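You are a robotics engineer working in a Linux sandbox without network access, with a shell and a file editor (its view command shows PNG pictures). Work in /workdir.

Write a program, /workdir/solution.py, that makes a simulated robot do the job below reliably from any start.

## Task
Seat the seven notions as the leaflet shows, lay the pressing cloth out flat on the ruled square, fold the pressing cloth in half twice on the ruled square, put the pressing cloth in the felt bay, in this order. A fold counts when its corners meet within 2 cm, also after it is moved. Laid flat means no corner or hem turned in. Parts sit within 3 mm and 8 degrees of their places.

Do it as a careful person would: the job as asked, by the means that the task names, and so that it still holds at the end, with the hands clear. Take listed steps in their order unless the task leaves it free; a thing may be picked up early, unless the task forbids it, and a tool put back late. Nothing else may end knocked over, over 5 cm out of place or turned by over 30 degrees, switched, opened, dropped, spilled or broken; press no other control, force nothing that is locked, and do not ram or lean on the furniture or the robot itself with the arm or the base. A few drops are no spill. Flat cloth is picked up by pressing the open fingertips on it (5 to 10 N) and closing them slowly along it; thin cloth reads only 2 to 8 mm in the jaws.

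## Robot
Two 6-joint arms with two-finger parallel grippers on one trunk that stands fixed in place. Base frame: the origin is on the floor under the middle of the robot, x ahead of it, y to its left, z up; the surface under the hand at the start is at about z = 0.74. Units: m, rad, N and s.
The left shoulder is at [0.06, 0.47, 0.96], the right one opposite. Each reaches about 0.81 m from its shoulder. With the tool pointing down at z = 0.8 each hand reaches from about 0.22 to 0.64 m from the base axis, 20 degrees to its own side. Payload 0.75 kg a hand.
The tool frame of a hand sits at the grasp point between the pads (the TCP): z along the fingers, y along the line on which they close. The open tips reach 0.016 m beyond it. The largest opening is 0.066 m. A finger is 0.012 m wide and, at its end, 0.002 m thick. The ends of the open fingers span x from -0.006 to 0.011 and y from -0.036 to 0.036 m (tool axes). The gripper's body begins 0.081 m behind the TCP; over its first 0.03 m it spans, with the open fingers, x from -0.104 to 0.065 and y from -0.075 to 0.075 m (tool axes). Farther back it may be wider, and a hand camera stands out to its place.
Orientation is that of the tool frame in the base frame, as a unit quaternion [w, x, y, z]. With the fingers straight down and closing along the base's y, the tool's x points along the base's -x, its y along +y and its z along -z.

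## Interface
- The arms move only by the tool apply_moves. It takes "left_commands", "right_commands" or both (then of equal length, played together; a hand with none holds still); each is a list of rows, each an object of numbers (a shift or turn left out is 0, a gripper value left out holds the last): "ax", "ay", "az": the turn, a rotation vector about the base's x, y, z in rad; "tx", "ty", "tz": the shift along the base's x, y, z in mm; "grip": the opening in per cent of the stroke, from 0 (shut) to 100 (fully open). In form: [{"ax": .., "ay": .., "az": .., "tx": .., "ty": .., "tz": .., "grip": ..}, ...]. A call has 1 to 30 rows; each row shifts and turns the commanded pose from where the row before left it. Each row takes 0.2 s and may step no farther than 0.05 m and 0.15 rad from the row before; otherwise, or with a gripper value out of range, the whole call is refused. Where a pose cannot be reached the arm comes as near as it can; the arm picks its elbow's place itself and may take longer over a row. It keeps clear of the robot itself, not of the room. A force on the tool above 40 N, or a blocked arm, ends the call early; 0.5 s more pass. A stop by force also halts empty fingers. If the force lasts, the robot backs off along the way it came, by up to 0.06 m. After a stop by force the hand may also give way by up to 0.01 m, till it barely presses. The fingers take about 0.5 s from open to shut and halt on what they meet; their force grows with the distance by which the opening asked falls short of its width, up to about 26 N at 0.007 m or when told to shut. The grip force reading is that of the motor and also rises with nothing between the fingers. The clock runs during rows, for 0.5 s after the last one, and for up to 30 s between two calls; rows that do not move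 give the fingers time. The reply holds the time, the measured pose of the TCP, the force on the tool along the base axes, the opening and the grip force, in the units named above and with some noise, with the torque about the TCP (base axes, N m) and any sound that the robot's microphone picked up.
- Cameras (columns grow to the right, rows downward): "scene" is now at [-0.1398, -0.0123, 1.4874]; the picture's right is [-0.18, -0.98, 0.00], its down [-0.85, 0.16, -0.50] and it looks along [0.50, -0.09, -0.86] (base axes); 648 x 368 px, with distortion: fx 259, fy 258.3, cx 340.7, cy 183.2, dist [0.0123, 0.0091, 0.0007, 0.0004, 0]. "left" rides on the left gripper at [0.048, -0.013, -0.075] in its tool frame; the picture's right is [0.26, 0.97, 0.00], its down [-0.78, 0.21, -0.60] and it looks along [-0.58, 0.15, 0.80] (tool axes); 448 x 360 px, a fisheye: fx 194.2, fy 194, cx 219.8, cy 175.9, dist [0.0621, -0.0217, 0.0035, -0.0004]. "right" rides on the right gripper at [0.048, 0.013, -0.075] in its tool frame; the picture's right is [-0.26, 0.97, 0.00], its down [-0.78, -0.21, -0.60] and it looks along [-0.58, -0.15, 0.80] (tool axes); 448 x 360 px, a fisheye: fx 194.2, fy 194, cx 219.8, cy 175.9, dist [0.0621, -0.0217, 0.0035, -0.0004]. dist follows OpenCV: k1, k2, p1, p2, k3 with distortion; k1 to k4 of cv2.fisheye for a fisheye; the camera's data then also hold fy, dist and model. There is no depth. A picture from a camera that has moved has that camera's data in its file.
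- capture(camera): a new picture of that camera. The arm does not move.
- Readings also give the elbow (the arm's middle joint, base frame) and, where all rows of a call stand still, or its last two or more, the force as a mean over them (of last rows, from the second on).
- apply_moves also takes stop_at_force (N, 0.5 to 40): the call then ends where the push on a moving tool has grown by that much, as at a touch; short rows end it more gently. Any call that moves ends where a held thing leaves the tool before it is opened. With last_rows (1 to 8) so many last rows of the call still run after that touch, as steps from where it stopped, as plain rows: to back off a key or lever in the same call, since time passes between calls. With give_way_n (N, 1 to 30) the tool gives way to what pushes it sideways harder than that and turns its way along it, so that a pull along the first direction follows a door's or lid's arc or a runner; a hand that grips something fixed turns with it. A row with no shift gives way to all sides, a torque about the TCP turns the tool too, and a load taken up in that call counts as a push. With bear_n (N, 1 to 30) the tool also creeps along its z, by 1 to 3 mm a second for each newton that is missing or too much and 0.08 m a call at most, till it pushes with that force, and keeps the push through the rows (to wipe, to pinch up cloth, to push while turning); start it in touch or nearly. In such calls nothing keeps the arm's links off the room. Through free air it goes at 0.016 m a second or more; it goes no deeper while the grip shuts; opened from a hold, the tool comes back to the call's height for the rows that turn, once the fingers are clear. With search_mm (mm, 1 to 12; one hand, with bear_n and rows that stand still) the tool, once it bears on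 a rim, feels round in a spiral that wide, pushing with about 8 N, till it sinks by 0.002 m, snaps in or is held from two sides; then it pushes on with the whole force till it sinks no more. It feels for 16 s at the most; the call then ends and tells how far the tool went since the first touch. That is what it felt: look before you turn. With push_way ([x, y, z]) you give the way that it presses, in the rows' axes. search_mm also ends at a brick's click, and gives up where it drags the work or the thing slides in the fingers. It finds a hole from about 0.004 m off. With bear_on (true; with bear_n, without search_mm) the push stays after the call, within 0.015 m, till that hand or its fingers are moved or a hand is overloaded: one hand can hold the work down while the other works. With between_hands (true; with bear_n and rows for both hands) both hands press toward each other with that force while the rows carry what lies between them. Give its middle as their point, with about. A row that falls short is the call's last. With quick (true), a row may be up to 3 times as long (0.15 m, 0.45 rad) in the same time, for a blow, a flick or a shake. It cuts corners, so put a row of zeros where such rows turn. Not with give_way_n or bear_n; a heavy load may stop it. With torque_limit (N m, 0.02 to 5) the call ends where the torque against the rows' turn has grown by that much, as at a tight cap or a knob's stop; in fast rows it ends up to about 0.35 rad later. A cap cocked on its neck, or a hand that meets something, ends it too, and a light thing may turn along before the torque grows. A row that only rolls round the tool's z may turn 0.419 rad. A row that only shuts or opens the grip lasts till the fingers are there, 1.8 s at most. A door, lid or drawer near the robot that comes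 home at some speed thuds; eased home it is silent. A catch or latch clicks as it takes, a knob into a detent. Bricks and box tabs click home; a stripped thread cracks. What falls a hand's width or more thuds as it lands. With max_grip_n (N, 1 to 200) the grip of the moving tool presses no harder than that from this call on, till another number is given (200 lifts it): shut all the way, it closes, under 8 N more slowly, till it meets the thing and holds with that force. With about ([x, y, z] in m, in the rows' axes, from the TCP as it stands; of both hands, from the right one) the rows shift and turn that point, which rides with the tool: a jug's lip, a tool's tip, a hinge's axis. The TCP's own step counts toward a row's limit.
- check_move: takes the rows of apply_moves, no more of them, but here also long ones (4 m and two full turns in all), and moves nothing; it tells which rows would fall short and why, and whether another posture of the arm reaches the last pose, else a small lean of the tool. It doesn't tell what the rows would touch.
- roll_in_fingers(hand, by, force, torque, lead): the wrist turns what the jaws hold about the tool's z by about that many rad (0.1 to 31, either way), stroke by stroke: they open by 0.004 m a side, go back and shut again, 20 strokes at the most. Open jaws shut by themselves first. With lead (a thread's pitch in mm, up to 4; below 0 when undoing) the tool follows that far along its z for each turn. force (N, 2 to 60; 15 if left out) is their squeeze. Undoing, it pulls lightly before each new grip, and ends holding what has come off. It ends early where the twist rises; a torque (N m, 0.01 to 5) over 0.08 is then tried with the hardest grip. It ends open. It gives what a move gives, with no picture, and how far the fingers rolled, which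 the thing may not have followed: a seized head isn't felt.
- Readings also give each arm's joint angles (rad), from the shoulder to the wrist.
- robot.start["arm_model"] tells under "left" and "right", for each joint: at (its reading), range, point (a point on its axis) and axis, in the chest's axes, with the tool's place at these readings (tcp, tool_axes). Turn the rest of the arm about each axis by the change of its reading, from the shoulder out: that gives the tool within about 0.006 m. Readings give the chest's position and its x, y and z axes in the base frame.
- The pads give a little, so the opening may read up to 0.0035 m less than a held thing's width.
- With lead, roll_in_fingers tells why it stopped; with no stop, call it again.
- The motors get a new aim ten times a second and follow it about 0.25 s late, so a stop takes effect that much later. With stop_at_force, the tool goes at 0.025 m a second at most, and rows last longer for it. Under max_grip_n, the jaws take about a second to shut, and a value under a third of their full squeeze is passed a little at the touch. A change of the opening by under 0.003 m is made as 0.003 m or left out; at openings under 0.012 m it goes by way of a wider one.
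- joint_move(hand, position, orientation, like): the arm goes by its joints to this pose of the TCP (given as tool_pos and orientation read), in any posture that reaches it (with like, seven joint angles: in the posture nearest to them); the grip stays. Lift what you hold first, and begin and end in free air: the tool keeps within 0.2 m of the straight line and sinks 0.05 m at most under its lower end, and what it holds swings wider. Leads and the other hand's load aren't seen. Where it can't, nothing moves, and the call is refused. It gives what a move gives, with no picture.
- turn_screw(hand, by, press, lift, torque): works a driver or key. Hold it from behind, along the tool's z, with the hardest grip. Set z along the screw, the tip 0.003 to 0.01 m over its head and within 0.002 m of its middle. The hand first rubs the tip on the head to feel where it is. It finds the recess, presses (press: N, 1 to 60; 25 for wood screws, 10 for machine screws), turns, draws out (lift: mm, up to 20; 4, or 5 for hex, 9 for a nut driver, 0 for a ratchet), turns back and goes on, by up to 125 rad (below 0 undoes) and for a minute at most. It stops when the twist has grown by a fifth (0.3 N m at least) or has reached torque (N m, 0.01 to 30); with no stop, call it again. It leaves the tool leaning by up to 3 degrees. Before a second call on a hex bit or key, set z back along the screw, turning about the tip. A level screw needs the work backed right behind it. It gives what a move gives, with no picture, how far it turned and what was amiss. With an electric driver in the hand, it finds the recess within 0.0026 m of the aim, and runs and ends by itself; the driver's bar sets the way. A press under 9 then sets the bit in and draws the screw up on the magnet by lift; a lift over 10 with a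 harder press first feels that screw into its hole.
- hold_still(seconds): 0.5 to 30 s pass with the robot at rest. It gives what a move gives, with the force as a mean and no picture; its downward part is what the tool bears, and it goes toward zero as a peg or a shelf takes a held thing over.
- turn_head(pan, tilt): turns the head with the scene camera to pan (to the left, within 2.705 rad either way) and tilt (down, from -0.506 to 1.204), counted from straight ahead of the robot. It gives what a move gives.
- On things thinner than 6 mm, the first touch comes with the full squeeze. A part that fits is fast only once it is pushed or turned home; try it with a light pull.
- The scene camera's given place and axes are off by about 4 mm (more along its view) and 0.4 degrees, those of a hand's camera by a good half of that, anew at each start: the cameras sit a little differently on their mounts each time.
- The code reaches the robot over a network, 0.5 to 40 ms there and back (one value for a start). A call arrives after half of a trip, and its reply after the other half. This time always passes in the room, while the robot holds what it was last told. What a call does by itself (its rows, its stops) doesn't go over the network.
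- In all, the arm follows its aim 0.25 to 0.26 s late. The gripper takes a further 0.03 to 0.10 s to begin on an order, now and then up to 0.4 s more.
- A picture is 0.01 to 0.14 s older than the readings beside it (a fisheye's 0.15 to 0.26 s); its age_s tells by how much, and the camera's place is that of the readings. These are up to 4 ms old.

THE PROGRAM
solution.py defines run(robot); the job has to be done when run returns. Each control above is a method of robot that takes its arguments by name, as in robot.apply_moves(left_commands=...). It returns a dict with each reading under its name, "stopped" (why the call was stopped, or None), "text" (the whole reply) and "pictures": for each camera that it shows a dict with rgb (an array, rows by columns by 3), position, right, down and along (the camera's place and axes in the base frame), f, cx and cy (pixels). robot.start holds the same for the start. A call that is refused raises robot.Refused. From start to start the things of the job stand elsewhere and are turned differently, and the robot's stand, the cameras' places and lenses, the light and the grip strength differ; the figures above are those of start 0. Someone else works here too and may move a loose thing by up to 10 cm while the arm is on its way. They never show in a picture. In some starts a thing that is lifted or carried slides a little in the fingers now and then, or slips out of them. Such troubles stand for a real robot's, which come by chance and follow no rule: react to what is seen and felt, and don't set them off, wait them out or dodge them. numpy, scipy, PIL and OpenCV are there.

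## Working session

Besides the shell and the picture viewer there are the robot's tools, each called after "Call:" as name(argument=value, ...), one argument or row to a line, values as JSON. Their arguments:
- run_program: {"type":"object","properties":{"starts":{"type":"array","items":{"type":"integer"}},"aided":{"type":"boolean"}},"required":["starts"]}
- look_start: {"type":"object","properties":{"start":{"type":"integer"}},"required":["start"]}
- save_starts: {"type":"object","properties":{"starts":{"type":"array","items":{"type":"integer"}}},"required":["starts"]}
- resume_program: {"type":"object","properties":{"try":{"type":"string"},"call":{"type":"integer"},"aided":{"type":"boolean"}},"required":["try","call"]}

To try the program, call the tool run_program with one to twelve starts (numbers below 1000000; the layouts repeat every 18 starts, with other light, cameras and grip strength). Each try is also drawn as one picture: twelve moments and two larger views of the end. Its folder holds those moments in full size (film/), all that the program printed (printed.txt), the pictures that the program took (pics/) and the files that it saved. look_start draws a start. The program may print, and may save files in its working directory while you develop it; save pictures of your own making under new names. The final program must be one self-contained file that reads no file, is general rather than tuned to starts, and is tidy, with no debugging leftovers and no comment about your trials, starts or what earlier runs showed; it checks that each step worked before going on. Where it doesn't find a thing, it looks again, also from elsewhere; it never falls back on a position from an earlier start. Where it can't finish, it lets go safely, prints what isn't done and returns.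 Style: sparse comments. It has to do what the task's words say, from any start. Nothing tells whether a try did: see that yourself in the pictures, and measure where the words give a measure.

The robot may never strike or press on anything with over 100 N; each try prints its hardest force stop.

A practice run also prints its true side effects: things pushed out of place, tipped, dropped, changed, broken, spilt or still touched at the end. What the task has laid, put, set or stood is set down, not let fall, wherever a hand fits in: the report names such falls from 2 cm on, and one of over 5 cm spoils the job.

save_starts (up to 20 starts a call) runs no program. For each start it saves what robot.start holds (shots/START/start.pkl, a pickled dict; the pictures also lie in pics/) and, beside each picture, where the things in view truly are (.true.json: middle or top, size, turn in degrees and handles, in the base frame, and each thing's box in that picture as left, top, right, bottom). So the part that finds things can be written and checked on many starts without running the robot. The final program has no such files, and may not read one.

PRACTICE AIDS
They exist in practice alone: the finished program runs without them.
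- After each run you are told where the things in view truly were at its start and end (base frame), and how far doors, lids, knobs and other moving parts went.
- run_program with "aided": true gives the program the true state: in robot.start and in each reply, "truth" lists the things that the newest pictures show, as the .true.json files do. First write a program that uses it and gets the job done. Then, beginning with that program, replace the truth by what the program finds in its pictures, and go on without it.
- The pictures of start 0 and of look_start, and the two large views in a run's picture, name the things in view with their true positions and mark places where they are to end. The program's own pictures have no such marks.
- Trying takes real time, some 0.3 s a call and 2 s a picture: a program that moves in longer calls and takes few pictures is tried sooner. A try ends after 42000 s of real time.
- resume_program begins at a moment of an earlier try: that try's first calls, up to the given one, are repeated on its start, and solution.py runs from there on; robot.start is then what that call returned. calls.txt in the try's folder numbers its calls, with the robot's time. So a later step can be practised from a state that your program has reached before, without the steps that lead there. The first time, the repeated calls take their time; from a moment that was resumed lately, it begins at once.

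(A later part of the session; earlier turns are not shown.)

```bash
cd /workdir && cat > zc.py <<'EOF'
from dev import *
# zc.py RUN:call+call,... half which(near|far|mid) cols : zoom of kept pictures on the cloth's true corners
ims=[]; half=float(sys.argv[2]); which=sys.argv[3]
for a in sys.argv[1].split(','):
    r,calls=a.split(':'); V=views(r)
    for c in calls.split('+'):
        v=min(V,key=lambda v:abs(v.call-int(c))) if c.isdigit() else [v for v in V if c in v.tag][-1]
        P=tpos(v,'pressing cloth','own_corners'); P=P[np.argsort(P[:,0])]
        p={'near':P[:2].mean(0)+[0.02,0,0],'far':P[2:].mean(0),'mid':P.mean(0)}[which]
        if v.tag.startswith('L') and which=='near': p=p+[0,0.14,0]
        im,_=zoom(v,p,half,300); ims.append(label(im,f'{r} {v.call} {v.tag[:20]}'))
show('a',montage(ims,int(sys.argv[4]) if len(sys.argv)>4 else 4,1.0))
EOF
python3 zc.py 145:56,146:29,147:28,145:54,146:27,147:26 0.06 near 3; python3 -c "
from dev import *
for r,c in (('145',56),('146',29),('147',28)):
    v=[v for v in views(r) if v.call==c][0]; print((1e3*v.mat.local(tpos(v,'pressing cloth','own_corners'))).round().tolist(), v.truth['pressing cloth']['top_z'])
print(v.truth['pressing cloth'])"
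```

```text
[[158.0, -32.0, 1.0], [161.0, -25.0, 1.0], [-113.0, -29.0, 1.0], [-123.0, -27.0, 1.0]] 0.759
[[162.0, -19.0, 10.0], [161.0, -17.0, 1.0], [-101.0, -35.0, 1.0], [-103.0, -38.0, 4.0]] 0.76
[[137.0, -33.0, 7.0], [137.0, -25.0, 1.0], [-141.0, -33.0, 1.0], [-144.0, -33.0, 1.0]] 0.754
{'name': 'pressing cloth', 'centre': [0.486, -0.039, 0.743], 'corners': [[0.341, 0.032, 0.747], [0.356, -0.113, 0.741], [0.637, -0.113, 0.747], [0.625, 0.038, 0.751]], 'top_z': 0.754, 'own_corners': [[0.637, -0.113, 0.747], [0.637, -0.105, 0.741], [0.359, -0.113, 0.741], [0.356, -0.113, 0.741]], 'lies_open': 0.5}
```

View /workdir/view/a.png

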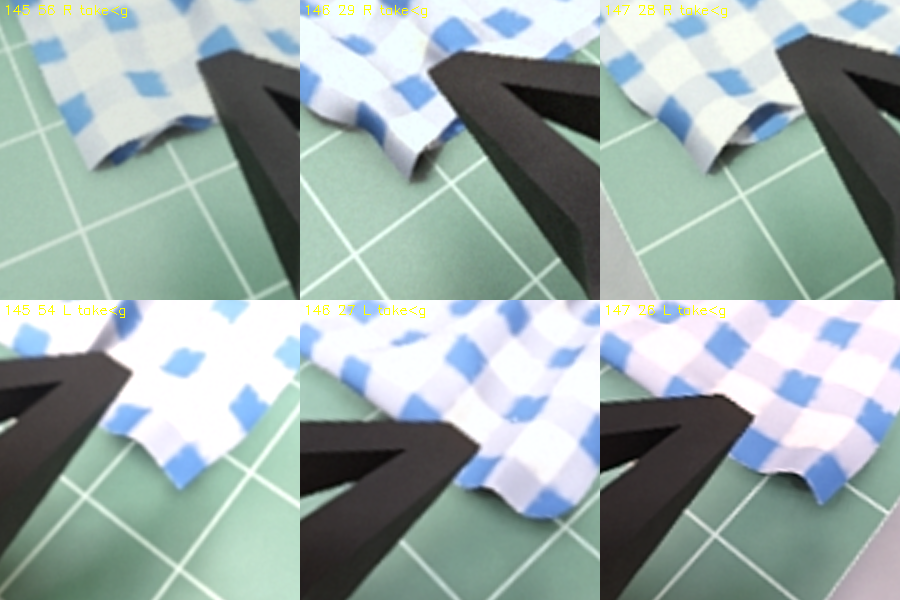

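```bash
cd /workdir && cat > e71.py <<'EOF'
K=dict(pin=0.15,at=0.022,side=0.022,push=0.05,load=5,enter=0.085,depth=0.024,gap=0.03); K.update(Q)
def tell(tag):
    T=(1e3*RIG.mat.local(own(RIG))).round().astype(int); BRIEF.append(f"{SPY.n} {tag} {T[np.argsort(T[:,0])].tolist()} top {round(1e3*(SPY.truth['pressing cloth']['top_z']-TABLE))} {[round(1e3*a.width,1) for a in RIG.arms]} tip {mm(tip_of(RIG.right))}")
def body(robot):
    rig,L,R=resume(robot)
    cloth=survey(rig); c=cloth.sheet(); ahead=lengthwise(c); page=Page(rig,ahead); way=page.inward[R]
    near=loose_corner(rig,c[1].p,ahead); tell('strip')
    def at(arm,p):
        Rr=tool_axes(0.0,[0.0,-0.55*arm.side]); return Pose(at_height(p,TABLE+0.002)-Rr@[0,0,TIP],Rr)
    a=near+K['at']*ahead+K['side']*way
    starts={L:at(L,near+K['pin']*ahead+0.05*way),R:at(R,a)}
    hover(rig,starts,0.0); press(rig,starts,{L:0.0,R:0.0},K['load'])
    rig.play({R:[at(R,a+d*ahead) for d in np.arange(0.004,K['push'],0.004)]},loads=K['load']); rig.scene(); tell('pushed')
    lift(rig,L,R); rig.park(L)
    def side(x,depth,z,w=OPENING): return page.leaning(R,near+x*ahead+depth*way+UP*z,np.interp(w,[0.01,OPENING],[0.82,1.08]),w)
    x=(K['pin']+K['at']+K['push'])/2
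    hover(rig,{R:side(x,-0.03,0)}); look_on_mat(rig,R); LOG[-1]['tag']='held'
    rig.move({R:side(x,-0.025,0.006)},0.02); keep('held',rig.look(R)); tell('free')
    rig.move({R:side(x,K['depth'],0.004)},0.005); keep('held',rig.look(R))
    rig.move({R:side(0.02,K['depth'],0.004)},0.005); keep('held',rig.look(R)); tell('slid')
EOF
./p.sh e71.py 140 'Q={}'
```

```text
(no output)
```

Call:
resume_program(
  try="140_start11",
  call=611,
  aided=true,
)

```text
start 11: the program ran to its end; ended at 1000 s after 26 calls; force stops 0; side effects: visit cloth is still touched; picture: runs/148_start11/film.png
truly, at the start (base frame, m): blue cotton reel middle [0.467, 0.17, 0.764], turned -87.0 degrees; red cotton reel middle [0.444, 0.344, 0.764], turned 172.0 degrees; black cotton reel middle [0.424, 0.225, 0.764], turned -81.0 degrees; tailors thimble middle [0.491, 0.253, 0.755], turned -68.0 degrees; round tape measure middle [0.346, 0.37, 0.755], turned 33.0 degrees; little pincushion middle [0.398, 0.175, 0.763], turned 92.0 degrees; chalk pen middle [0.521, 0.198, 0.772], turned 148.0 degrees; pressing cloth middle [0.62, 0.341, 0.756], its own corners [[0.573, 0.446, 0.741], [0.56, 0.3, 0.74], [0.678, 0.287, 0.741], [0.689, 0.436, 0.741]], 30% lying open; ruled square top [0.5, -0.08, 0.74], turned -90.0 degrees; felt bay top [0.575, -0.415, 0.748], turned -90.0 degrees; pink notions tray middle [0.412, 0.264, 0.746], turned -87.0 degrees
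truly, at the end (base frame, m): blue cotton reel middle [0.418, -0.325, 0.768], turned -159.0 degrees; red cotton reel middle [0.417, -0.385, 0.768], turned 36.0 degrees; black cotton reel middle [0.418, -0.445, 0.768], turned -145.0 degrees; tailors thimble middle [0.417, -0.506, 0.759], turned 178.0 degrees; round tape measure middle [0.359, -0.335, 0.759], turned -92.0 degrees; little pincushion middle [0.358, -0.42, 0.767], turned 28.0 degrees; chalk pen middle [0.358, -0.5, 0.78], turned 57.0 degrees; pressing cloth middle [0.428, -0.051, 0.743], its own corners [[0.541, -0.172, 0.748], [0.541, -0.166, 0.741], [0.295, -0.087, 0.741], [0.293, -0.087, 0.742]], 49% lying open; ruled square top [0.5, -0.08, 0.74], turned -90.0 degrees; pink notions tray middle [0.412, 0.264, 0.746], turned -87.0 degrees; wooden fitting tray middle [0.506, -0.415, 0.758], turned -90.0 degrees
6 strip [[-159, -34, 4], [-158, -33, 1], [140, -28, 1], [141, -34, 8]] top 12 [0.0, 66.0] tip [-157, -34, 131]
12 pushed [[-110, -29, 1], [-109, -27, 0], [140, -29, 1], [141, -35, 8]] top 40 [0.0, 0.0] tip [-84, -5, 3]
20 free [[-112, -41, 1], [-111, -40, 1], [140, -29, 1], [141, -35, 8]] top 31 [0.0, 65.7] tip [-46, -39, 40]
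26 slid [[-207, -7, 2], [-205, -7, 1], [41, -86, 1], [41, -92, 8]] top 27 [0.0, 65.4] tip [-138, 7, 34]
```

Call:
resume_program(
  try="140_start1",
  call=608,
  aided=true,
)

```text
start 1: the program ran to its end; ended at 999 s after 26 calls; force stops 0; side effects: visit cloth is still touched; picture: runs/149_start1/film.png
truly, at the start (base frame, m): blue cotton reel middle [0.292, 0.122, 0.764], turned 109.0 degrees; red cotton reel middle [0.392, 0.318, 0.764], turned -97.0 degrees; black cotton reel middle [0.354, 0.274, 0.764], turned 96.0 degrees; tailors thimble middle [0.338, 0.137, 0.755], turned -102.0 degrees; round tape measure middle [0.301, 0.314, 0.755], turned -97.0 degrees; little pincushion middle [0.29, 0.23, 0.763], turned -97.0 degrees; chalk pen middle [0.244, 0.203, 0.776], turned -31.0 degrees; pressing cloth middle [0.52, 0.291, 0.756], its own corners [[0.473, 0.396, 0.741], [0.46, 0.25, 0.74], [0.578, 0.237, 0.741], [0.589, 0.386, 0.741]], 30% lying open; ruled square top [0.4, -0.13, 0.74], turned -90.0 degrees; felt bay top [0.475, -0.465, 0.748], turned -90.0 degrees; pink notions tray middle [0.33, 0.23, 0.746], turned -97.0 degrees; leaflet middle [0.694, -0.098, 0.873], turned -96.0 degrees; patched orange t-shirt middle [0.756, 0.271, 0.778], its own corners (two of the hem, then the upper outer ends) [[0.786, 0.248, 0.745], [0.728, 0.259, 0.745], [0.661, 0.238, 0.745], [0.806, 0.314, 0.745]], the middle of its top edge [0.721, 0.275, 0.804], 17% lying open; mending basket middle [0.745, 0.265, 0.767], turned -90.0 degrees
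truly, at the end (base frame, m): blue cotton reel middle [0.32, -0.377, 0.768], turned 31.0 degrees; red cotton reel middle [0.32, -0.437, 0.768], turned 97.0 degrees; black cotton reel middle [0.32, -0.496, 0.768], turned 45.0 degrees; tailors thimble middle [0.32, -0.557, 0.759], turned 141.0 degrees; round tape measure middle [0.261, -0.387, 0.759], turned -89.0 degrees; little pincushion middle [0.261, -0.472, 0.767], turned 156.0 degrees; chalk pen middle [0.262, -0.551, 0.78], turned -120.0 degrees; pressing cloth middle [0.417, -0.082, 0.743], its own corners [[0.563, -0.165, 0.741], [0.565, -0.159, 0.741], [0.285, -0.148, 0.747], [0.279, -0.146, 0.747]], 51% lying open; ruled square top [0.4, -0.13, 0.74], turned -90.0 degrees; wooden fitting tray middle [0.408, -0.466, 0.758], turned -90.0 degrees; pink notions tray middle [0.33, 0.229, 0.746], turned -97.0 degrees; leaflet middle [0.694, -0.098, 0.873], turned -96.0 degrees
6 strip [[-131, -35, 4], [-129, -37, 1], [169, -35, 1], [170, -29, 1]] top 12 [0.0, 66.0] tip [-127, -37, 132]
12 pushed [[-78, -33, 1], [-76, -33, 1], [169, -35, 1], [170, -29, 1]] top 40 [0.0, 0.0] tip [-59, -13, 3]
20 free [[-85, -42, 1], [-81, -43, 1], [167, -35, 1], [169, -29, 1]] top 33 [0.0, 66.0] tip [-21, -47, 35]
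26 slid [[-121, -16, 7], [-115, -18, 7], [163, -35, 1], [165, -29, 1]] top 21 [0.0, 66.0] tip [-112, 4, 32]
```

```bash
cd /workdir && cat > hw2.py <<'EOF'
from dev import *
V=[v for r in sys.argv[1].split(',') for v in views(r) if v.fisheye and v.tag.startswith('held')]
ims=[]
for v in V:
    tool=v.pose*v.mount.inverse(); p=at_height(tool([0,0,TIP]),0); p[2]=max(TABLE+0.012,tool([0,0,TIP])[2]-0.03)
    ims.append(label(zoom(v,p,float(sys.argv[2]) if len(sys.argv)>2 else 0.08,280)[0],f'{v.call} {v.tag}'))
show('a',montage(ims,int(sys.argv[3]) if len(sys.argv)>3 else 4,1.0))
EOF
python3 hw2.py 148,149
```

```text
(no output)
```

View /workdir/view/a.png

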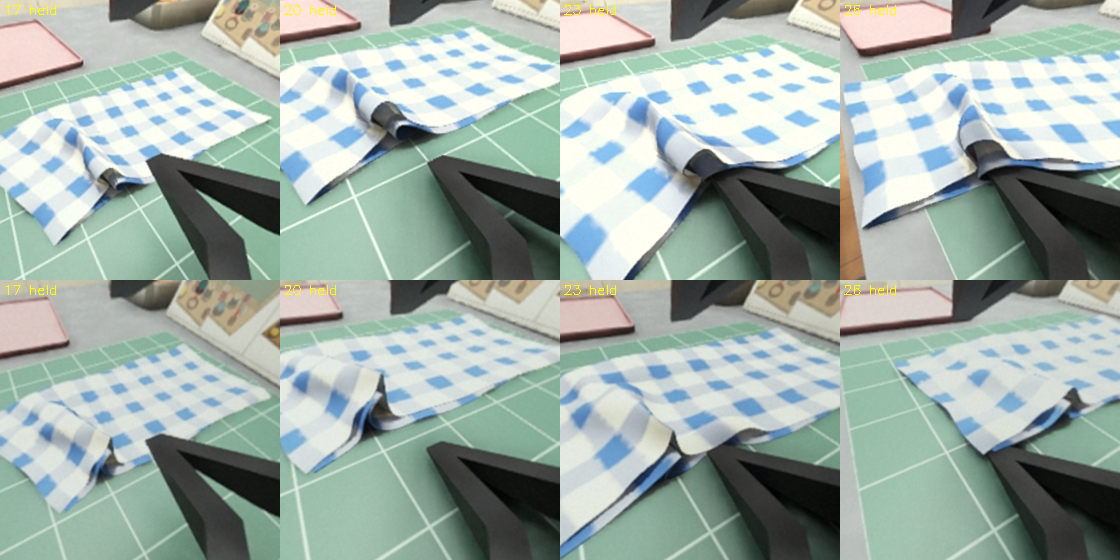

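```bash
cd /workdir && cat >> common.py <<'EOF'
def tell(tag,sort=False):
    T=(1e3*RIG.mat.local(own(RIG))).round().astype(int); g=[int(length(a-b)) for a,b in itertools.combinations(T,2) if length(a-b)<110]
    BRIEF.append(f"{SPY.n} {tag} {str(T.tolist()).replace(' ','')} top {round(1e3*(SPY.truth['pressing cloth']['top_z']-TABLE))} w {[round(1e3*a.width,1) for a in RIG.arms]} gap {g if len(g)<3 else max(g)}")
EOF
cat > e72.py <<'EOF'
K=dict(W=0.066,load=9,linset=0.022,rinset=0.018,back=0.5,pace=0.005,sweep=0.025); K.update(Q)
def body(robot):
    rig,L,R=resume(robot)
    cloth=survey(rig); c=cloth.sheet(); ahead=lengthwise(c); left=np.cross(UP,ahead)
    T=own(rig); b=at_height(T.mean(0),TABLE); a=b+left*(((c[0].p+c[3].p)/2-b)@left); tell('strip')
    Crease.WIDTH=K['W']; Crease.DROP=0.159-K['W']/2
    cr=Crease(rig,a-left*(K['linset']-0.016),b+left*(K['rinset']-0.016))
    hover(rig,cr.poses); [look_on_mat(rig,x) for x in rig.arms]
    gather(rig,cr.poses,K['W'],K['load'],K['pace']); keep('held',rig.look(R)); tell('shut')
    cr.carry((0,0.03)); drop=cr.DROP
    cr.carry((0,drop+0.02),(cr.start,drop+0.025,0.38)); rig.pause(1.0); keep('held',rig.look(R)); tell('hang')
    path=[(0.0,drop+0.007),(0.4,drop-0.011),(0.55,drop-0.027),(0.71,0.6*drop),(0.86,0.33*drop),(0.96,0.018),(1.0,0.012)]
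    cr.carry(*[(cr.start+(cr.finish-cr.start)*t,z,np.interp(t,[0.5,1],[0.38,K['back']])) for t,z in path]); keep('held',rig.look(R)); tell('down')
    rig.let_go(rig.arms,0.03,5)
    rig.move({x:[x.pose.shifted(UP*z-cr.ahead*K['sweep']) for z in (0.03,0.1)] for x in rig.arms},0.015)
    survey(rig); tell('laid'); mark(rig,'f2')
    side_look(rig,own(rig).mean(0)-[0.07,0.0,0])
EOF
./p.sh e72.py 140 'Q={}'
```

```text
(no output)
```

Call:
resume_program(
  try="140_start11",
  call=611,
  aided=true,
)

```text
start 11: the program ran to its end; ended at 1011 s after 34 calls; force stops 0; side effects: none; picture: runs/150_start11/film.png
truly, at the start (base frame, m): blue cotton reel middle [0.467, 0.17, 0.764], turned -87.0 degrees; red cotton reel middle [0.444, 0.344, 0.764], turned 172.0 degrees; black cotton reel middle [0.424, 0.225, 0.764], turned -81.0 degrees; tailors thimble middle [0.491, 0.253, 0.755], turned -68.0 degrees; round tape measure middle [0.346, 0.37, 0.755], turned 33.0 degrees; little pincushion middle [0.398, 0.175, 0.763], turned 92.0 degrees; chalk pen middle [0.521, 0.198, 0.772], turned 148.0 degrees; pressing cloth middle [0.62, 0.341, 0.756], its own corners [[0.573, 0.446, 0.741], [0.56, 0.3, 0.74], [0.678, 0.287, 0.741], [0.689, 0.436, 0.741]], 30% lying open; ruled square top [0.5, -0.08, 0.74], turned -90.0 degrees; felt bay top [0.575, -0.415, 0.748], turned -90.0 degrees; pink notions tray middle [0.412, 0.264, 0.746], turned -87.0 degrees
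truly, at the end (base frame, m): blue cotton reel middle [0.418, -0.325, 0.768], turned -159.0 degrees; red cotton reel middle [0.417, -0.385, 0.768], turned 36.0 degrees; black cotton reel middle [0.418, -0.445, 0.768], turned -145.0 degrees; tailors thimble middle [0.417, -0.506, 0.759], turned 178.0 degrees; round tape measure middle [0.359, -0.335, 0.759], turned -92.0 degrees; little pincushion middle [0.358, -0.42, 0.767], turned 28.0 degrees; chalk pen middle [0.358, -0.5, 0.78], turned 57.0 degrees; pressing cloth middle [0.426, -0.045, 0.745], its own corners [[0.491, -0.129, 0.745], [0.506, -0.109, 0.741], [0.506, -0.107, 0.741], [0.483, -0.121, 0.741]], 27% lying open; ruled square top [0.5, -0.08, 0.74], turned -90.0 degrees; felt bay top [0.571, -0.415, 0.748], turned -90.0 degrees; pink notions tray middle [0.412, 0.264, 0.746], turned -87.0 degrees; wooden fitting tray middle [0.506, -0.415, 0.758], turned -90.0 degrees
3 strip [[141,-34,8],[140,-28,1],[-158,-33,1],[-159,-34,4]] top 12 w [0.0, 0.0] gap [9, 3]
17 shut [[106,-36,5],[120,-19,1],[-139,-24,1],[-125,-32,3]] top 27 w [3.4, 3.1] gap [22, 16]
22 hang [[182,-46,32],[169,-22,16],[165,-27,10],[163,-37,35]] top 170 w [3.1, 2.8] gap 33
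26 down [[-10,-49,5],[5,-29,1],[5,-26,1],[-18,-41,1]] top 32 w [3.7, 3.1] gap 27
31 laid [[-9,-49,5],[6,-29,1],[6,-27,1],[-17,-41,1]] top 27 w [29.8, 29.8] gap 26
```

Call:
resume_program(
  try="140_start1",
  call=608,
  aided=true,
)

```text
start 1: the program ran to its end; ended at 1013 s after 34 calls; force stops 0; side effects: none; picture: runs/151_start1/film.png
truly, at the start (base frame, m): blue cotton reel middle [0.292, 0.122, 0.764], turned 109.0 degrees; red cotton reel middle [0.392, 0.318, 0.764], turned -97.0 degrees; black cotton reel middle [0.354, 0.274, 0.764], turned 96.0 degrees; tailors thimble middle [0.338, 0.137, 0.755], turned -102.0 degrees; round tape measure middle [0.301, 0.314, 0.755], turned -97.0 degrees; little pincushion middle [0.29, 0.23, 0.763], turned -97.0 degrees; chalk pen middle [0.244, 0.203, 0.776], turned -31.0 degrees; pressing cloth middle [0.52, 0.291, 0.756], its own corners [[0.473, 0.396, 0.741], [0.46, 0.25, 0.74], [0.578, 0.237, 0.741], [0.589, 0.386, 0.741]], 30% lying open; ruled square top [0.4, -0.13, 0.74], turned -90.0 degrees; felt bay top [0.475, -0.465, 0.748], turned -90.0 degrees; pink notions tray middle [0.33, 0.23, 0.746], turned -97.0 degrees; leaflet middle [0.694, -0.098, 0.873], turned -96.0 degrees; patched orange t-shirt middle [0.756, 0.271, 0.778], its own corners (two of the hem, then the upper outer ends) [[0.786, 0.248, 0.745], [0.728, 0.259, 0.745], [0.661, 0.238, 0.745], [0.806, 0.314, 0.745]], the middle of its top edge [0.721, 0.275, 0.804], 17% lying open; mending basket middle [0.745, 0.265, 0.767], turned -90.0 degrees
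truly, at the end (base frame, m): blue cotton reel middle [0.32, -0.377, 0.768], turned 31.0 degrees; red cotton reel middle [0.32, -0.437, 0.768], turned 97.0 degrees; black cotton reel middle [0.32, -0.496, 0.768], turned 45.0 degrees; tailors thimble middle [0.32, -0.557, 0.759], turned 141.0 degrees; round tape measure middle [0.261, -0.387, 0.759], turned -89.0 degrees; little pincushion middle [0.261, -0.472, 0.767], turned 156.0 degrees; chalk pen middle [0.262, -0.551, 0.78], turned -120.0 degrees; pressing cloth middle [0.348, -0.089, 0.743], its own corners [[0.409, -0.165, 0.744], [0.43, -0.143, 0.743], [0.429, -0.157, 0.741], [0.418, -0.16, 0.741]], 27% lying open; ruled square top [0.4, -0.13, 0.74], turned -90.0 degrees; felt bay top [0.473, -0.466, 0.748], turned -90.0 degrees; pink notions tray middle [0.33, 0.229, 0.746], turned -97.0 degrees; wooden fitting tray middle [0.408, -0.466, 0.758], turned -90.0 degrees; leaflet middle [0.694, -0.098, 0.873], turned -96.0 degrees
3 strip [[169,-35,1],[170,-29,1],[-129,-37,1],[-131,-35,4]] top 12 w [0.0, 0.0] gap [6, 4]
17 shut [[136,-27,2],[155,-8,1],[-105,-32,1],[-104,-30,4]] top 21 w [2.6, 2.9] gap [26, 3]
22 hang [[169,-34,36],[165,-15,15],[158,-29,10],[152,-28,19]] top 166 w [2.6, 2.9] gap 28
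25 down [[11,-29,5],[31,-10,3],[31,-25,1],[21,-29,1]] top 45 w [2.3, 2.9] gap 27
31 laid [[9,-35,4],[30,-13,3],[29,-27,1],[18,-30,1]] top 27 w [29.9, 30.4] gap 30
```

```bash
cd /workdir && python3 hw2.py 150,151 0.12
```

```text
(no output)
```

View /workdir/view/a.png

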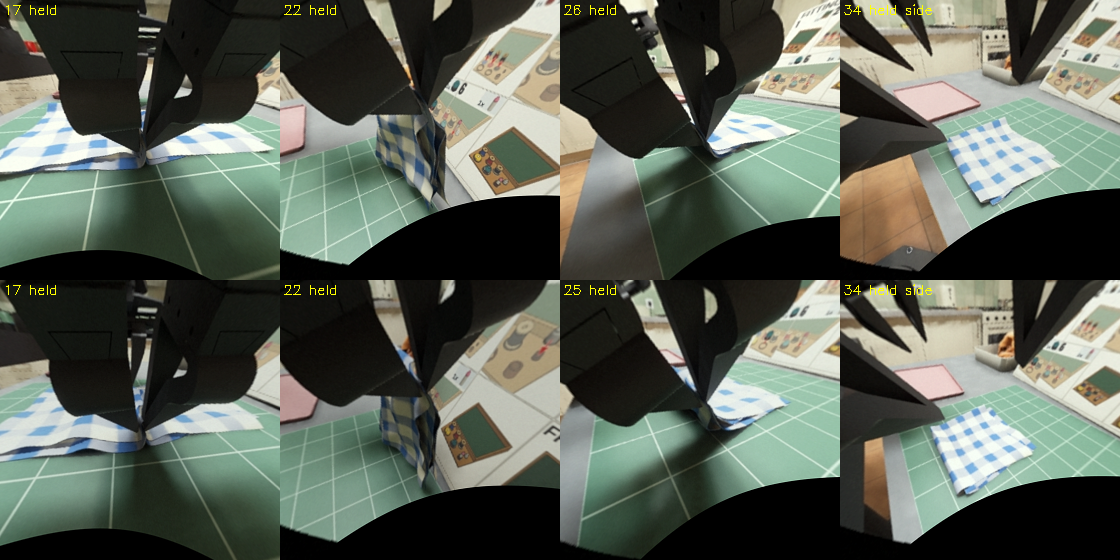

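```bash
cd /workdir && cat > e73.py <<'EOF'
K=dict(W=0.066,load=9,linset=0.022,rinset=0.018); K.update(Q)
def body(robot):
    rig,L,R=resume(robot)
    cloth=survey(rig); c=cloth.sheet(); ahead=lengthwise(c); left=np.cross(UP,ahead)
    T=own(rig); b=at_height(T.mean(0),TABLE); a=b+left*(((c[0].p+c[3].p)/2-b)@left); tell('strip')
    Crease.WIDTH=K['W']; Crease.DROP=0.159-K['W']/2
    cr=Crease(rig,a-left*(K['linset']-0.016),b+left*(K['rinset']-0.016))
    hover(rig,cr.poses); [look_on_mat(rig,x) for x in rig.arms]
    press(rig,cr.poses,dict.fromkeys(rig.arms,K['W']),K['load']); BRIEF.append(str([round(length(yaw_and_lean(p.R)[1]),2) for p in cr.poses.values()]))
    for w in (0.056,0.046,0.036,0.026,0.018,0.012,0.0):
        rig.grip(dict.fromkeys(rig.arms,w),2); keep('held',rig.look(R)); BRIEF.append(f"{w} {(1e3*(own(rig)-T)@ahead).round()} {R.width} {mm(tip_of(R))} {R.force}")
EOF
./p.sh e73.py 140 'Q={}'
```

```text
(no output)
```

Call:
resume_program(
  try="140_start11",
  call=611,
  aided=true,
)

```text
start 11: the program ran to its end; ended at 999 s after 34 calls; force stops 0; side effects: visit cloth is still touched; picture: runs/152_start11/film.png
truly, at the start (base frame, m): blue cotton reel middle [0.467, 0.17, 0.764], turned -87.0 degrees; red cotton reel middle [0.444, 0.344, 0.764], turned 172.0 degrees; black cotton reel middle [0.424, 0.225, 0.764], turned -81.0 degrees; tailors thimble middle [0.491, 0.253, 0.755], turned -68.0 degrees; round tape measure middle [0.346, 0.37, 0.755], turned 33.0 degrees; little pincushion middle [0.398, 0.175, 0.763], turned 92.0 degrees; chalk pen middle [0.521, 0.198, 0.772], turned 148.0 degrees; pressing cloth middle [0.62, 0.341, 0.756], its own corners [[0.573, 0.446, 0.741], [0.56, 0.3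, 0.74], [0.678, 0.287, 0.741], [0.689, 0.436, 0.741]], 30% lying open; ruled square top [0.5, -0.08, 0.74], turned -90.0 degrees; felt bay top [0.575, -0.415, 0.748], turned -90.0 degrees; pink notions tray middle [0.412, 0.264, 0.746], turned -87.0 degrees
truly, at the end (base frame, m): blue cotton reel middle [0.418, -0.325, 0.768], turned -159.0 degrees; red cotton reel middle [0.417, -0.385, 0.768], turned 36.0 degrees; black cotton reel middle [0.418, -0.445, 0.768], turned -145.0 degrees; tailors thimble middle [0.417, -0.506, 0.759], turned 178.0 degrees; round tape measure middle [0.359, -0.335, 0.759], turned -92.0 degrees; little pincushion middle [0.358, -0.42, 0.767], turned 28.0 degrees; chalk pen middle [0.358, -0.5, 0.78], turned 57.0 degrees; pressing cloth middle [0.49, -0.041, 0.745], its own corners [[0.605, -0.122, 0.747], [0.627, -0.091, 0.741], [0.37, -0.113, 0.741], [0.382, -0.118, 0.744]], 43% lying open; ruled square top [0.5, -0.08, 0.74], turned -90.0 degrees; felt bay top [0.571, -0.415, 0.748], turned -90.0 degrees; pink notions tray middle [0.412, 0.264, 0.746], turned -87.0 degrees; wooden fitting tray middle [0.506, -0.415, 0.758], turned -90.0 degrees; leaflet middle [0.834, -0.084, 0.873], turned -99.0 degrees
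3 strip [[141,-34,8],[140,-28,1],[-158,-33,1],[-159,-34,4]] top 12 w [0.0, 0.0] gap [9, 3]
[np.float64(0.49), np.float64(0.49)]
0.056 [-2. -3.  6.  6.] 0.0561 [-7, -12, 5] [ 2.7  1.  14.5]
0.046 [-5. -2. 11. 11.] 0.0465 [-6, -12, 4] [ 3.5  2.8 13.4]
0.036 [-11.  -2.  16.  17.] 0.0353 [-7, -12, 4] [-4.2 -2.  13.7]
0.026 [-17.   1.  20.  21.] 0.026 [-7, -12, 4] [-2.3 -1.2 14.2]
0.018 [-23.  -0.  25.  25.] 0.0174 [-8, -12, 4] [-7.4 -3.  15.9]
0.012 [-26.  -2.  29.  30.] 0.0109 [-8, -11, 5] [-4.8 -2.7  2.7]
0.0 [-36. -13.  28.  41.] 0.0028 [-7, -11, 6] [-2.1 -1.4  1.7]
```

```bash
cd /workdir && sed -i 's/p\[2\]=max(TABLE+0.012,tool(\[0,0,TIP\])\[2\]-0.03)/p[2]=max(TABLE+0.012,tool([0,0,TIP])[2]-0.03)/' hw2.py && python3 hw2.py 152 0.045
```

```text
(no output)
```

View /workdir/view/a.png

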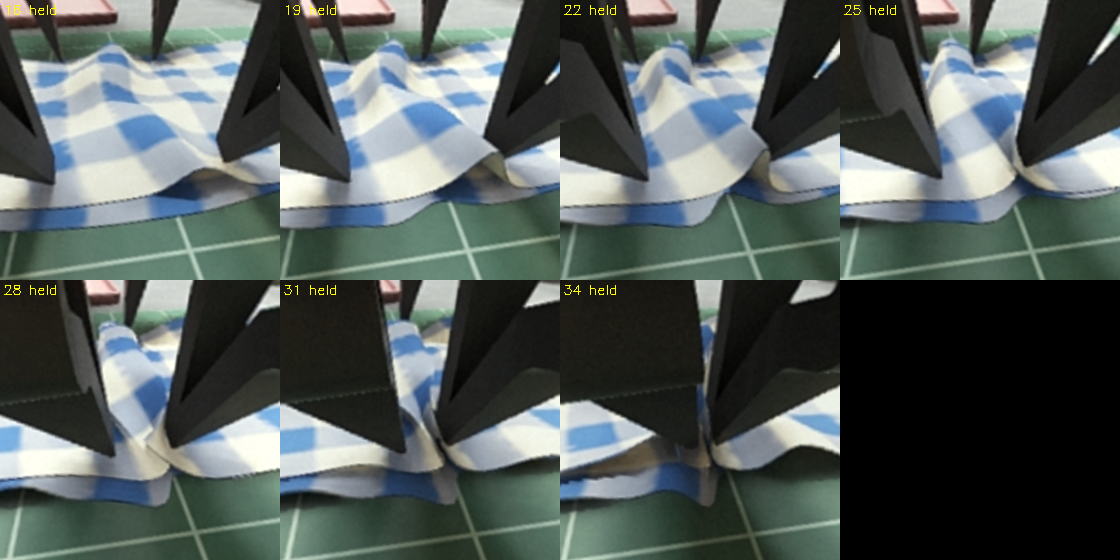

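```bash
cd /workdir && sed -n 1,144p src/c_mat.py
```

```text
MAT = np.array([0.36, 0.38])
MAT_COLOUR = np.array([0.81, 1.0, 0.89])
MAT_LINES = joined([segment(*(np.array([[t, -0.5, 0], [t, 0.5, 0]])[:, order] * np.r_[MAT, 1]), 32)
                    for t in np.arange(-3, 4) / 8 for order in ([0, 1, 2], [1, 0, 2])])


def ruled_lines(rgb, size=7):
    """Where a picture is green, and how strongly pale lines stand out on that green."""
    smooth = blur(rgb, 0.8)
    ground = cv2.morphologyEx(smooth, cv2.MORPH_OPEN, np.ones((size, size), np.uint8))
    r, g, b = np.moveaxis(ground, -1, 0)
    green = ((g > 1.02 * r) & (g > 1.02 * b) & (2 * g > 1.1 * (r + b)) & (g > 60) & (r > 0.55 * g)).astype(np.float32)
    return green, (smooth[..., 0] - r) / (g + 20) * cv2.erode(green, np.ones((3, 3), np.uint8))


def along_ridges(ridges):
    return lambda uv: ndimage.gaussian_filter1d(sample(ridges, uv), 1.5, axis=1)


def find_mat(view):
    green, ridges = ruled_lines(view.rgb, 5)
    plan = Plan((0.0, 0.95), (-0.7, 0.5), 0.004)
    seen = plan.draw(view, green)
    lines = blur(np.clip(plan.draw(view, ridges) / 0.05, 0, 1), 1.0)
    stencil = Plan((-0.26, 0.261), (-0.26, 0.261), 0.004)
    best = (0, None)
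    for yaw in np.radians(np.arange(-30, 31, 2)):
        local = flat_pose(0, 0, yaw).local(stencil.points)[..., :2] / MAT
        edge = np.abs(local).max(-1)
        area = np.where(edge < 0.5, 1, -1.0 * (edge < 0.55)).astype(np.float32)
        ruled = ((np.abs(wrap(local, 1 / 8)).min(-1) < 0.01) & (edge < 0.48)).astype(np.float32)
        rating = cv2.filter2D(seen, -1, area, borderType=0) + cv2.filter2D(lines, -1, ruled, borderType=0)
        _, top, _, place = cv2.minMaxLoc(rating)
        if top > best[0]:
            best = (top, np.r_[plan.point(place)[:2], yaw])
    if best[0] < 3000:
        return None
    points, along = MAT_LINES

    def curves(x):
        mat = flat_pose(*(best[1] + x))
        return view.project(mat(points)), view.project(mat(points + 1e-4 * along))

    fit = Fit(curves, along_ridges(ridges), [0.01, 0.01, 0.05], [4, 3, 2], least=0.015)
    return flat_pose(*(best[1] + fit.x)) if np.isfinite(fit.miss).sum() > 120 else None


def fit_on_mat(view, mat, pivot, spread, spans, start=None):
    """The twist about the pivot that brings a view's camera into line with the mat's ruling."""
    points, along = mat(MAT_LINES[0]), MAT_LINES[1] @ mat.R.T
    hold = Pose(pivot, np.eye(3))
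    mount = hold.inverse() * view.pose

    def curves(x):
        moved = view.placed(hold.nudged(x) * mount)
        return moved.project(points), moved.project(points + 1e-4 * along)

    if not hasattr(view, "ridges"):
        view.green, view.ridges = ruled_lines(view.rgb, 7 if view.fisheye else 5)
    fit = Fit(curves, along_ridges(view.ridges), spread, spans, start, least=0.03 if view.fisheye else 0.015)
    fit.view = view.placed(hold.nudged(fit.x) * mount)
    return fit


def first_fit_on_mat(view, mat, pivot):
    """As fit_on_mat, for an arm that may be several degrees off."""
    view.green, view.ridges = ruled_lines(view.rgb)
    near = blur(np.clip(view.ridges / 0.1, 0, 1), 3)
    cells = (np.array(list(itertools.product(range(-5, 5), range(-5, 5)))) + 0.5) / 8
    centres, inside = mat(np.c_[cells * MAT, np.zeros(len(cells))]), np.abs(cells).max(1) < 0.5
    hold, points = Pose(pivot, np.eye(3)), mat(MAT_LINES[0])
    mount = hold.inverse() * view.pose

    def on_green(moved):
        return sample(view.green, moved.project(centres)) @ np.where(inside, 1, -1)

    def rating(x):
        moved = view.placed(hold.nudged(x) * mount)
        return sample(near, moved.project(points)).sum() + on_green(moved)

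    shifts = [np.zeros(3)] + [0.012 * heading(a) for a in np.arange(4) * np.pi / 2]
    starts = [np.r_[shift, np.radians(angles)] for shift in shifts
              for angles in itertools.product(np.arange(-9, 10, 3), repeat=3)]
    fits = [fit_on_mat(view, mat, pivot, [0.015] * 3 + [0.1] * 3, [12, 8, 5, 3, 2], x)
            for x in sorted(starts, key=rating)[-8:]]
    return max(fits, key=lambda fit: fit.good.sum() + 5 * on_green(fit.view) - 4 * (length(fit.x[:3]) / 0.008) ** 2)


def look_on_mat(rig, arm):
    """A picture whose camera is placed by the mat's ruling, from which the arm learns too."""
    view = rig.look(arm)
    fit = fit_on_mat(view, rig.mat, arm.pose.p, [0.004] * 3 + [0.02] * 3, [10, 6, 3, 2])
    fit.view.sure = fit.good.sum() > 70 and fit.good.sum() > 0.7 * np.isfinite(fit.miss).sum()
    if not fit.view.sure:
        view.sure = False
        return view
    arm.learn(fit.x, fit.info)
    return fit.view


def white_balance(view, mat):
    cells = (np.array(list(itertools.product(range(-4, 4), repeat=2))) + 0.5) / 8
    uv = view.project(mat(np.c_[cells * MAT, np.zeros(len(cells))]))
    colour = np.median(sample(view.rgb, uv)[sample(view.green, uv) > 0.9], 0)
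    return MAT_COLOUR * colour[1] / colour


def calibrate_scene(rig):
    for pan, tilt in ((-0.1, 0.9), (-0.25, 1.0), (0.1, 1.0), (-0.1, 0.75)):
        rig.take(rig.robot.turn_head(pan=pan, tilt=tilt))
        rig.pause()
        view = rig.scene()
        rig.mat = find_mat(view)
        if rig.mat is not None:
            fit = fit_on_mat(view, rig.mat, view.pose.p, [0.005, 0.005, 0.008] + [0.007] * 3, [3, 2, 2])
            rig.scene_fix = fit.view.pose * view.pose.inverse()
            rig.gains["scene"] = white_balance(fit.view, rig.mat)
            return fit.view
    raise Failed("the ruled square was not found")


def calibrate_arm(rig, arm):
    x, y = rig.mat.p[:2]
    near = np.clip(y + arm.side * 0.1, -0.3, 0.04) if arm.side < 0 else max(y + 0.12, 0.0)
    stations = [(x - 0.06, near, 0.97, -0.5), (x - 0.08, near - 0.03 * arm.side, 0.9, 0.0), (x, near, 0.9, -0.9)]
    known = 0
    for *p, swing in stations + [(a, b, c + 0.03, d + 0.3) for a, b, c, d in stations]:
        rig.go(arm, arm.over(p, arm.outward(p) - arm.side * swing), width=OPENING, within=0.02)
        if known:
            known += look_on_mat(rig, arm).sure
        else:
            view = rig.look(arm)
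            offset = fingers_offset(view)
            if offset is None:
                continue
            view.mount = view.mount.shifted(-offset)
            fit = first_fit_on_mat(view.placed(arm.pose * view.mount), rig.mat, arm.pose.p)
            if fit.good.sum() > 150 and length(fit.x[:3]) < 0.028:
                arm.mount_error, known = offset, 1
                arm.learn(fit.x, fit.info)
                rig.gains[arm.name] = white_balance(fit.view, rig.mat)
        if known == 3:
            return
    raise Failed(f"the {arm.name} camera could not be matched to the ruled square")
```

```bash
cd /workdir && cat > tilt.py <<'EOF'
from dev import *
for v in views(sys.argv[1]):
    if not v.fisheye: continue
    tool=v.pose*v.mount.inverse()
    fit=fit_on_mat(v,v.mat,tool.p,[0.004]*3+[0.03]*3,[10,6,3,2]); t2=fit.view.pose*v.mount.inverse()
    def tips(t): return [[round(1e3*(t(np.array([x,s*v.opening/2,z])-PAD)[2]-TABLE),1) for x,z in ((-0.0009,0.0153),(0.0089,0.016))] for s in (1,-1)]
    print(v.call,v.tag[:12],fit.good.sum(),'y axis',tool.R[:,1].round(3),'->',t2.R[:,1].round(3),tips(tool),'->',tips(t2))
EOF
python3 tilt.py 152 | sed 's/np.float64//g'
```

```text
6 L body<devru 147 y axis [ 1.     0.005 -0.026] -> [ 1.     0.005 -0.026] [[(68.0), (62.8)], [(69.7), (64.6)]] -> [[(68.0), (62.8)], [(69.7), (64.6)]]
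8 R body<devru 99 y axis [-1.    -0.01   0.019] -> [-1.    -0.01   0.019] [[(72.9), (67.6)], [(71.6), (66.4)]] -> [[(72.9), (67.6)], [(71.6), (66.4)]]
16 held 62 y axis [-1.    -0.005 -0.013] -> [-1.    -0.004 -0.014] [[(6.7), (1.5)], [(7.4), (2.2)]] -> [[(7.0), (1.8)], [(7.8), (2.6)]]
19 held 66 y axis [-1.    -0.002 -0.013] -> [-1.    -0.001 -0.014] [[(6.5), (1.3)], [(7.2), (1.9)]] -> [[(6.8), (1.6)], [(7.5), (2.2)]]
22 held 62 y axis [-1.    -0.006 -0.015] -> [-1.    -0.005 -0.015] [[(6.6), (1.4)], [(7.1), (1.9)]] -> [[(7.1), (1.9)], [(7.6), (2.4)]]
25 held 57 y axis [-1.    -0.008 -0.011] -> [-1.    -0.007 -0.012] [[(6.5), (1.3)], [(6.8), (1.5)]] -> [[(6.7), (1.4)], [(7.0), (1.7)]]
28 held 61 y axis [-1.    -0.008 -0.009] -> [-1.    -0.007 -0.01 ] [[(6.7), (1.4)], [(6.8), (1.6)]] -> [[(7.1), (1.8)], [(7.2), (2.0)]]
31 held 57 y axis [-1.    -0.011 -0.011] -> [-1.    -0.009 -0.012] [[(7.7), (2.4)], [(7.8), (2.5)]] -> [[(7.7), (2.5)], [(7.9), (2.6)]]
34 held 59 y axis [-1.    -0.01  -0.015] -> [-1.    -0.008 -0.016] [[(8.1), (2.8)], [(8.2), (2.9)]] -> [[(8.0), (2.7)], [(8.1), (2.8)]]
```

```bash
cd /workdir && cat > e73.py <<'EOF'
def body(robot):
    rig,L,R=resume(robot)
    cloth=survey(rig); c=cloth.sheet(); ahead=lengthwise(c); left=np.cross(UP,ahead)
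    for i,(W,load,tilt) in enumerate(Q):
        T=own(rig); b=at_height(T.mean(0),TABLE); a=b+left*0.147
        cr=Crease(rig,a-left*0.006,b+left*0.002)
        for arm,pose in cr.poses.items():
            p=pose([0,0,TIP]); t=turn(left*tilt); cr.poses[arm]=Pose(p-t@p,t)*pose
        if i==0: hover(rig,cr.poses); [look_on_mat(rig,x) for x in rig.arms]
        press(rig,cr.poses,dict.fromkeys(rig.arms,W),load); s=f'{W} {load} {tilt}:'
        for w in (W-0.014,0.014,W):
            rig.grip(dict.fromkeys(rig.arms,w),6); s+=f" {(1e3*(own(rig)-T)@ahead).round()} {R.force[2]} {rig.reply['right_torque'][1]}"
        BRIEF.append(s); lift(rig,L,R,by=0.03)
    tell('end')
EOF
./p.sh e73.py 140 'Q=[(0.066,9,0.03),(0.066,9,0.012),(0.066,22,0.012),(0.042,22,0.012),(0.042,9,0.012),(0.066,4,0.012),(0.066,9,-0.02)]'
```

```text
(no output)
```

Call:
resume_program(
  try="140_start11",
  call=611,
  aided=true,
)

```text
start 11: the program ran to its end; ended at 1093 s after 67 calls; force stops 0; side effects: visit cloth is still touched; picture: runs/153_start11/film.png
truly, at the start (base frame, m): blue cotton reel middle [0.467, 0.17, 0.764], turned -87.0 degrees; red cotton reel middle [0.444, 0.344, 0.764], turned 172.0 degrees; black cotton reel middle [0.424, 0.225, 0.764], turned -81.0 degrees; tailors thimble middle [0.491, 0.253, 0.755], turned -68.0 degrees; round tape measure middle [0.346, 0.37, 0.755], turned 33.0 degrees; little pincushion middle [0.398, 0.175, 0.763], turned 92.0 degrees; chalk pen middle [0.521, 0.198, 0.772], turned 148.0 degrees; pressing cloth middle [0.62, 0.341, 0.756], its own corners [[0.573, 0.446, 0.741], [0.56, 0.3, 0.74], [0.678, 0.287, 0.741], [0.689, 0.436, 0.741]], 30% lying open; ruled square top [0.5, -0.08, 0.74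], turned -90.0 degrees; felt bay top [0.575, -0.415, 0.748], turned -90.0 degrees; pink notions tray middle [0.412, 0.264, 0.746], turned -87.0 degrees
truly, at the end (base frame, m): blue cotton reel middle [0.418, -0.325, 0.768], turned -159.0 degrees; red cotton reel middle [0.417, -0.385, 0.768], turned 36.0 degrees; black cotton reel middle [0.418, -0.445, 0.768], turned -145.0 degrees; tailors thimble middle [0.417, -0.506, 0.759], turned 178.0 degrees; round tape measure middle [0.359, -0.335, 0.759], turned -92.0 degrees; little pincushion middle [0.358, -0.42, 0.767], turned 28.0 degrees; chalk pen middle [0.358, -0.5, 0.78], turned 57.0 degrees; pressing cloth middle [0.472, -0.041, 0.75], its own corners [[0.551, -0.126, 0.749], [0.568, -0.111, 0.741], [0.371, -0.099, 0.741], [0.388, -0.107, 0.743]], 32% lying open; ruled square top [0.5, -0.08, 0.74], turned -90.0 degrees; felt bay top [0.571, -0.415, 0.748], turned -90.0 degrees; pink notions tray middle [0.412, 0.264, 0.746], turned -87.0 degrees; wooden fitting tray middle [0.506, -0.415, 0.758], turned -90.0 degrees; leaflet middle [0.834, -0.084, 0.873], turned -99.0 degrees
0.066 9 0.03: [-7. -6.  7.  7.] 12.2 -0.22 [-28. -26.  17.  31.] 13.1 -0.17 [-24. -23.  16.  30.] 12.6 -0.24
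0.066 9 0.012: [-5. -4. -2. -1.] 12.7 0.12 [-38. -23.  20.  22.] 12.4 0.06 [-33. -19.  16.  18.] 12.4 -0.12
0.066 22 0.012: [-6. -9.  5.  5.] 2.3 -0.13 [-18. -18.  15.  17.] 2.6 -0.11 [  8.   2. -11. -10.] 1.6 0.06
0.042 22 0.012: [-4. -3. -0. -0.] 1.4 -0.04 [-11.  -9.   6.   7.] 0.3 0.16 [-8. -5. -5. -5.] 1.3 0.0
0.042 9 0.012: [-7. -7.  4.  4.] 17.4 0.09 [-10. -10.  10.  10.] 2.2 -0.14 [-7. -7. -2. -3.] 0.4 0.03
0.066 4 0.012: [-4. -5. 10. 12.] 8.6 0.22 [-22. -21.  29.  30.] 9.4 -0.09 [7. 8. 4. 6.] 6.9 0.12
0.066 9 -0.02: [-5. -5.  4.  5.] 16.2 0.47 [-26. -27.  24.  25.] 14.6 -0.04 [-20. -22.  20.  22.] 14.2 0.03
67 end [[51,-46,9],[68,-31,1],[-129,-19,1],[-112,-27,3]] top 44 w [24.2, 22.6] gap [24, 18]
```

```bash
cd /workdir && grep -n "BAY" src/e_tray_sight.py | head -5; cat > e74.py <<'EOF'
K=dict(inset=0.02,z=0.0015,back=0.5); K.update(Q)
def watch_from_left(rig,p):
    L=rig.left; Rr=tool_axes(-np.pi/2,[0,-0.6]); rig.go(L,[Pose(p+[0,0.2,0],Rr)],width=OPENING,within=0.02); keep('held',rig.look(L),spot=p)
def body(robot):
    rig,L,R=resume(robot)
    cloth=survey(rig); c=cloth.sheet(); tell('packet')
    O=at_height(c[0].tip,TABLE); d=unit(at_height(c[2].p-c[0].p,0))
    pose=touching(O+K['inset']*d+UP*K['z'],bearing(d),0.15)
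    hover(rig,{R:pose}); look_on_mat(rig,R); LOG[-1]['tag']='held'
    rig.go(R,[pose.shifted(UP*0.02),pose],0.01,within=0.001); rig.grip({R:0.0},8); keep('held',rig.look(R)); tell('shut')
    def at(p,z,back=0.15): return touching(at_height(p,TABLE+z),bearing(d),back)
    end=rig.mat([-0.08,-0.08,0]); start=end+0.24*d
    rig.move({R:[at(O+0.03*d,0.08),at(O+0.06*d,0.23),at(start,0.23,0.4)]},0.012); rig.pause(1.0); watch_from_left(rig,at_height(start,TABLE+0.12)); tell('hang'); rig.park(L)
    rig.move({R:[at(start+(end-start)*t,z,np.interp(t,[0.5,1],[0.4,K['back']])) for t,z in ((0,0.195),(0.35,0.175),(0.55,0.14),(0.72,0.1),(0.87,0.05),(0.96,0.02),(1,0.008))]},0.012); keep('held',rig.look(R)); tell('down')
    rig.let_go([R],0.06,6); lift(rig,R); keep('held',rig.look(R))
    survey(rig); tell('laid'); mark(rig,'relaid')
EOF
sed -i 's/ims.append(label(zoom(v,p,/p=getattr(v,"spot",p)\n    ims.append(label(zoom(v,p,/' hw2.py; ./p.sh e74.py 150 'Q={}'
```

```text
75:BAY = np.array([0.065, 0.0, 0.0])
76:BAY_SIZE = np.array([0.216, 0.236])
94:        bay = (np.abs((local - BAY)[..., :2]) - BAY_SIZE / 2).max(-1)
```

Call:
resume_program(
  try="150_start11",
  call=642,
  aided=true,
)

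```text
start 11: the program ran to its end; ended at 1072 s after 33 calls; force stops 0; side effects: none; picture: runs/154_start11/film.png
truly, at the start (base frame, m): blue cotton reel middle [0.467, 0.17, 0.764], turned -87.0 degrees; red cotton reel middle [0.444, 0.344, 0.764], turned 172.0 degrees; black cotton reel middle [0.424, 0.225, 0.764], turned -81.0 degrees; tailors thimble middle [0.491, 0.253, 0.755], turned -68.0 degrees; round tape measure middle [0.346, 0.37, 0.755], turned 33.0 degrees; little pincushion middle [0.398, 0.175, 0.763], turned 92.0 degrees; chalk pen middle [0.521, 0.198, 0.772], turned 148.0 degrees; pressing cloth middle [0.62, 0.341, 0.756], its own corners [[0.573, 0.446, 0.741], [0.56, 0.3, 0.74], [0.678, 0.287, 0.741], [0.689, 0.436, 0.741]], 30% lying open; ruled square top [0.5, -0.08, 0.74], turned -90.0 degrees; felt bay top [0.575, -0.415, 0.748], turned -90.0 degrees; pink notions tray middle [0.412, 0.264, 0.746], turned -87.0 degrees
truly, at the end (base frame, m): blue cotton reel middle [0.418, -0.325, 0.768], turned -159.0 degrees; red cotton reel middle [0.417, -0.385, 0.768], turned 36.0 degrees; black cotton reel middle [0.418, -0.445, 0.768], turned -145.0 degrees; tailors thimble middle [0.417, -0.506, 0.759], turned 178.0 degrees; round tape measure middle [0.359, -0.335, 0.759], turned -92.0 degrees; little pincushion middle [0.358, -0.42, 0.767], turned 28.0 degrees; chalk pen middle [0.358, -0.5, 0.78], turned 57.0 degrees; pressing cloth middle [0.474, -0.198, 0.756], its own corners [[0.541, -0.262, 0.745], [0.551, -0.24, 0.747], [0.549, -0.255, 0.741], [0.545, -0.269, 0.745]], 23% lying open; ruled square top [0.5, -0.08, 0.74], turned -90.0 degrees; felt bay top [0.571, -0.415, 0.748], turned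 -90.0 degrees; wooden fitting tray middle [0.506, -0.415, 0.758], turned -90.0 degrees; pink notions tray middle [0.412, 0.264, 0.746], turned -87.0 degrees
4 packet [[-9,-49,5],[6,-29,1],[6,-27,1],[-17,-41,1]] top 27 w [29.8, 29.8] gap 26
15 shut [[-22,-45,1],[-3,-23,2],[-3,-24,1],[-26,-38,1]] top 45 w [29.8, 2.8] gap 29
21 hang [[26,-59,94],[1,-34,80],[-1,-23,45],[-11,-36,44]] top 221 w [65.7, 2.8] gap 66
26 down [[39,-183,11],[43,-162,5],[49,-175,1],[44,-190,4]] top 67 w [65.7, 2.8] gap 28
33 laid [[41,-182,5],[51,-160,7],[49,-175,1],[45,-189,5]] top 45 w [65.7, 59.8] gap 29
```

```bash
cd /workdir && python3 hw2.py 154 0.14 5
```

```text
(no output)
```

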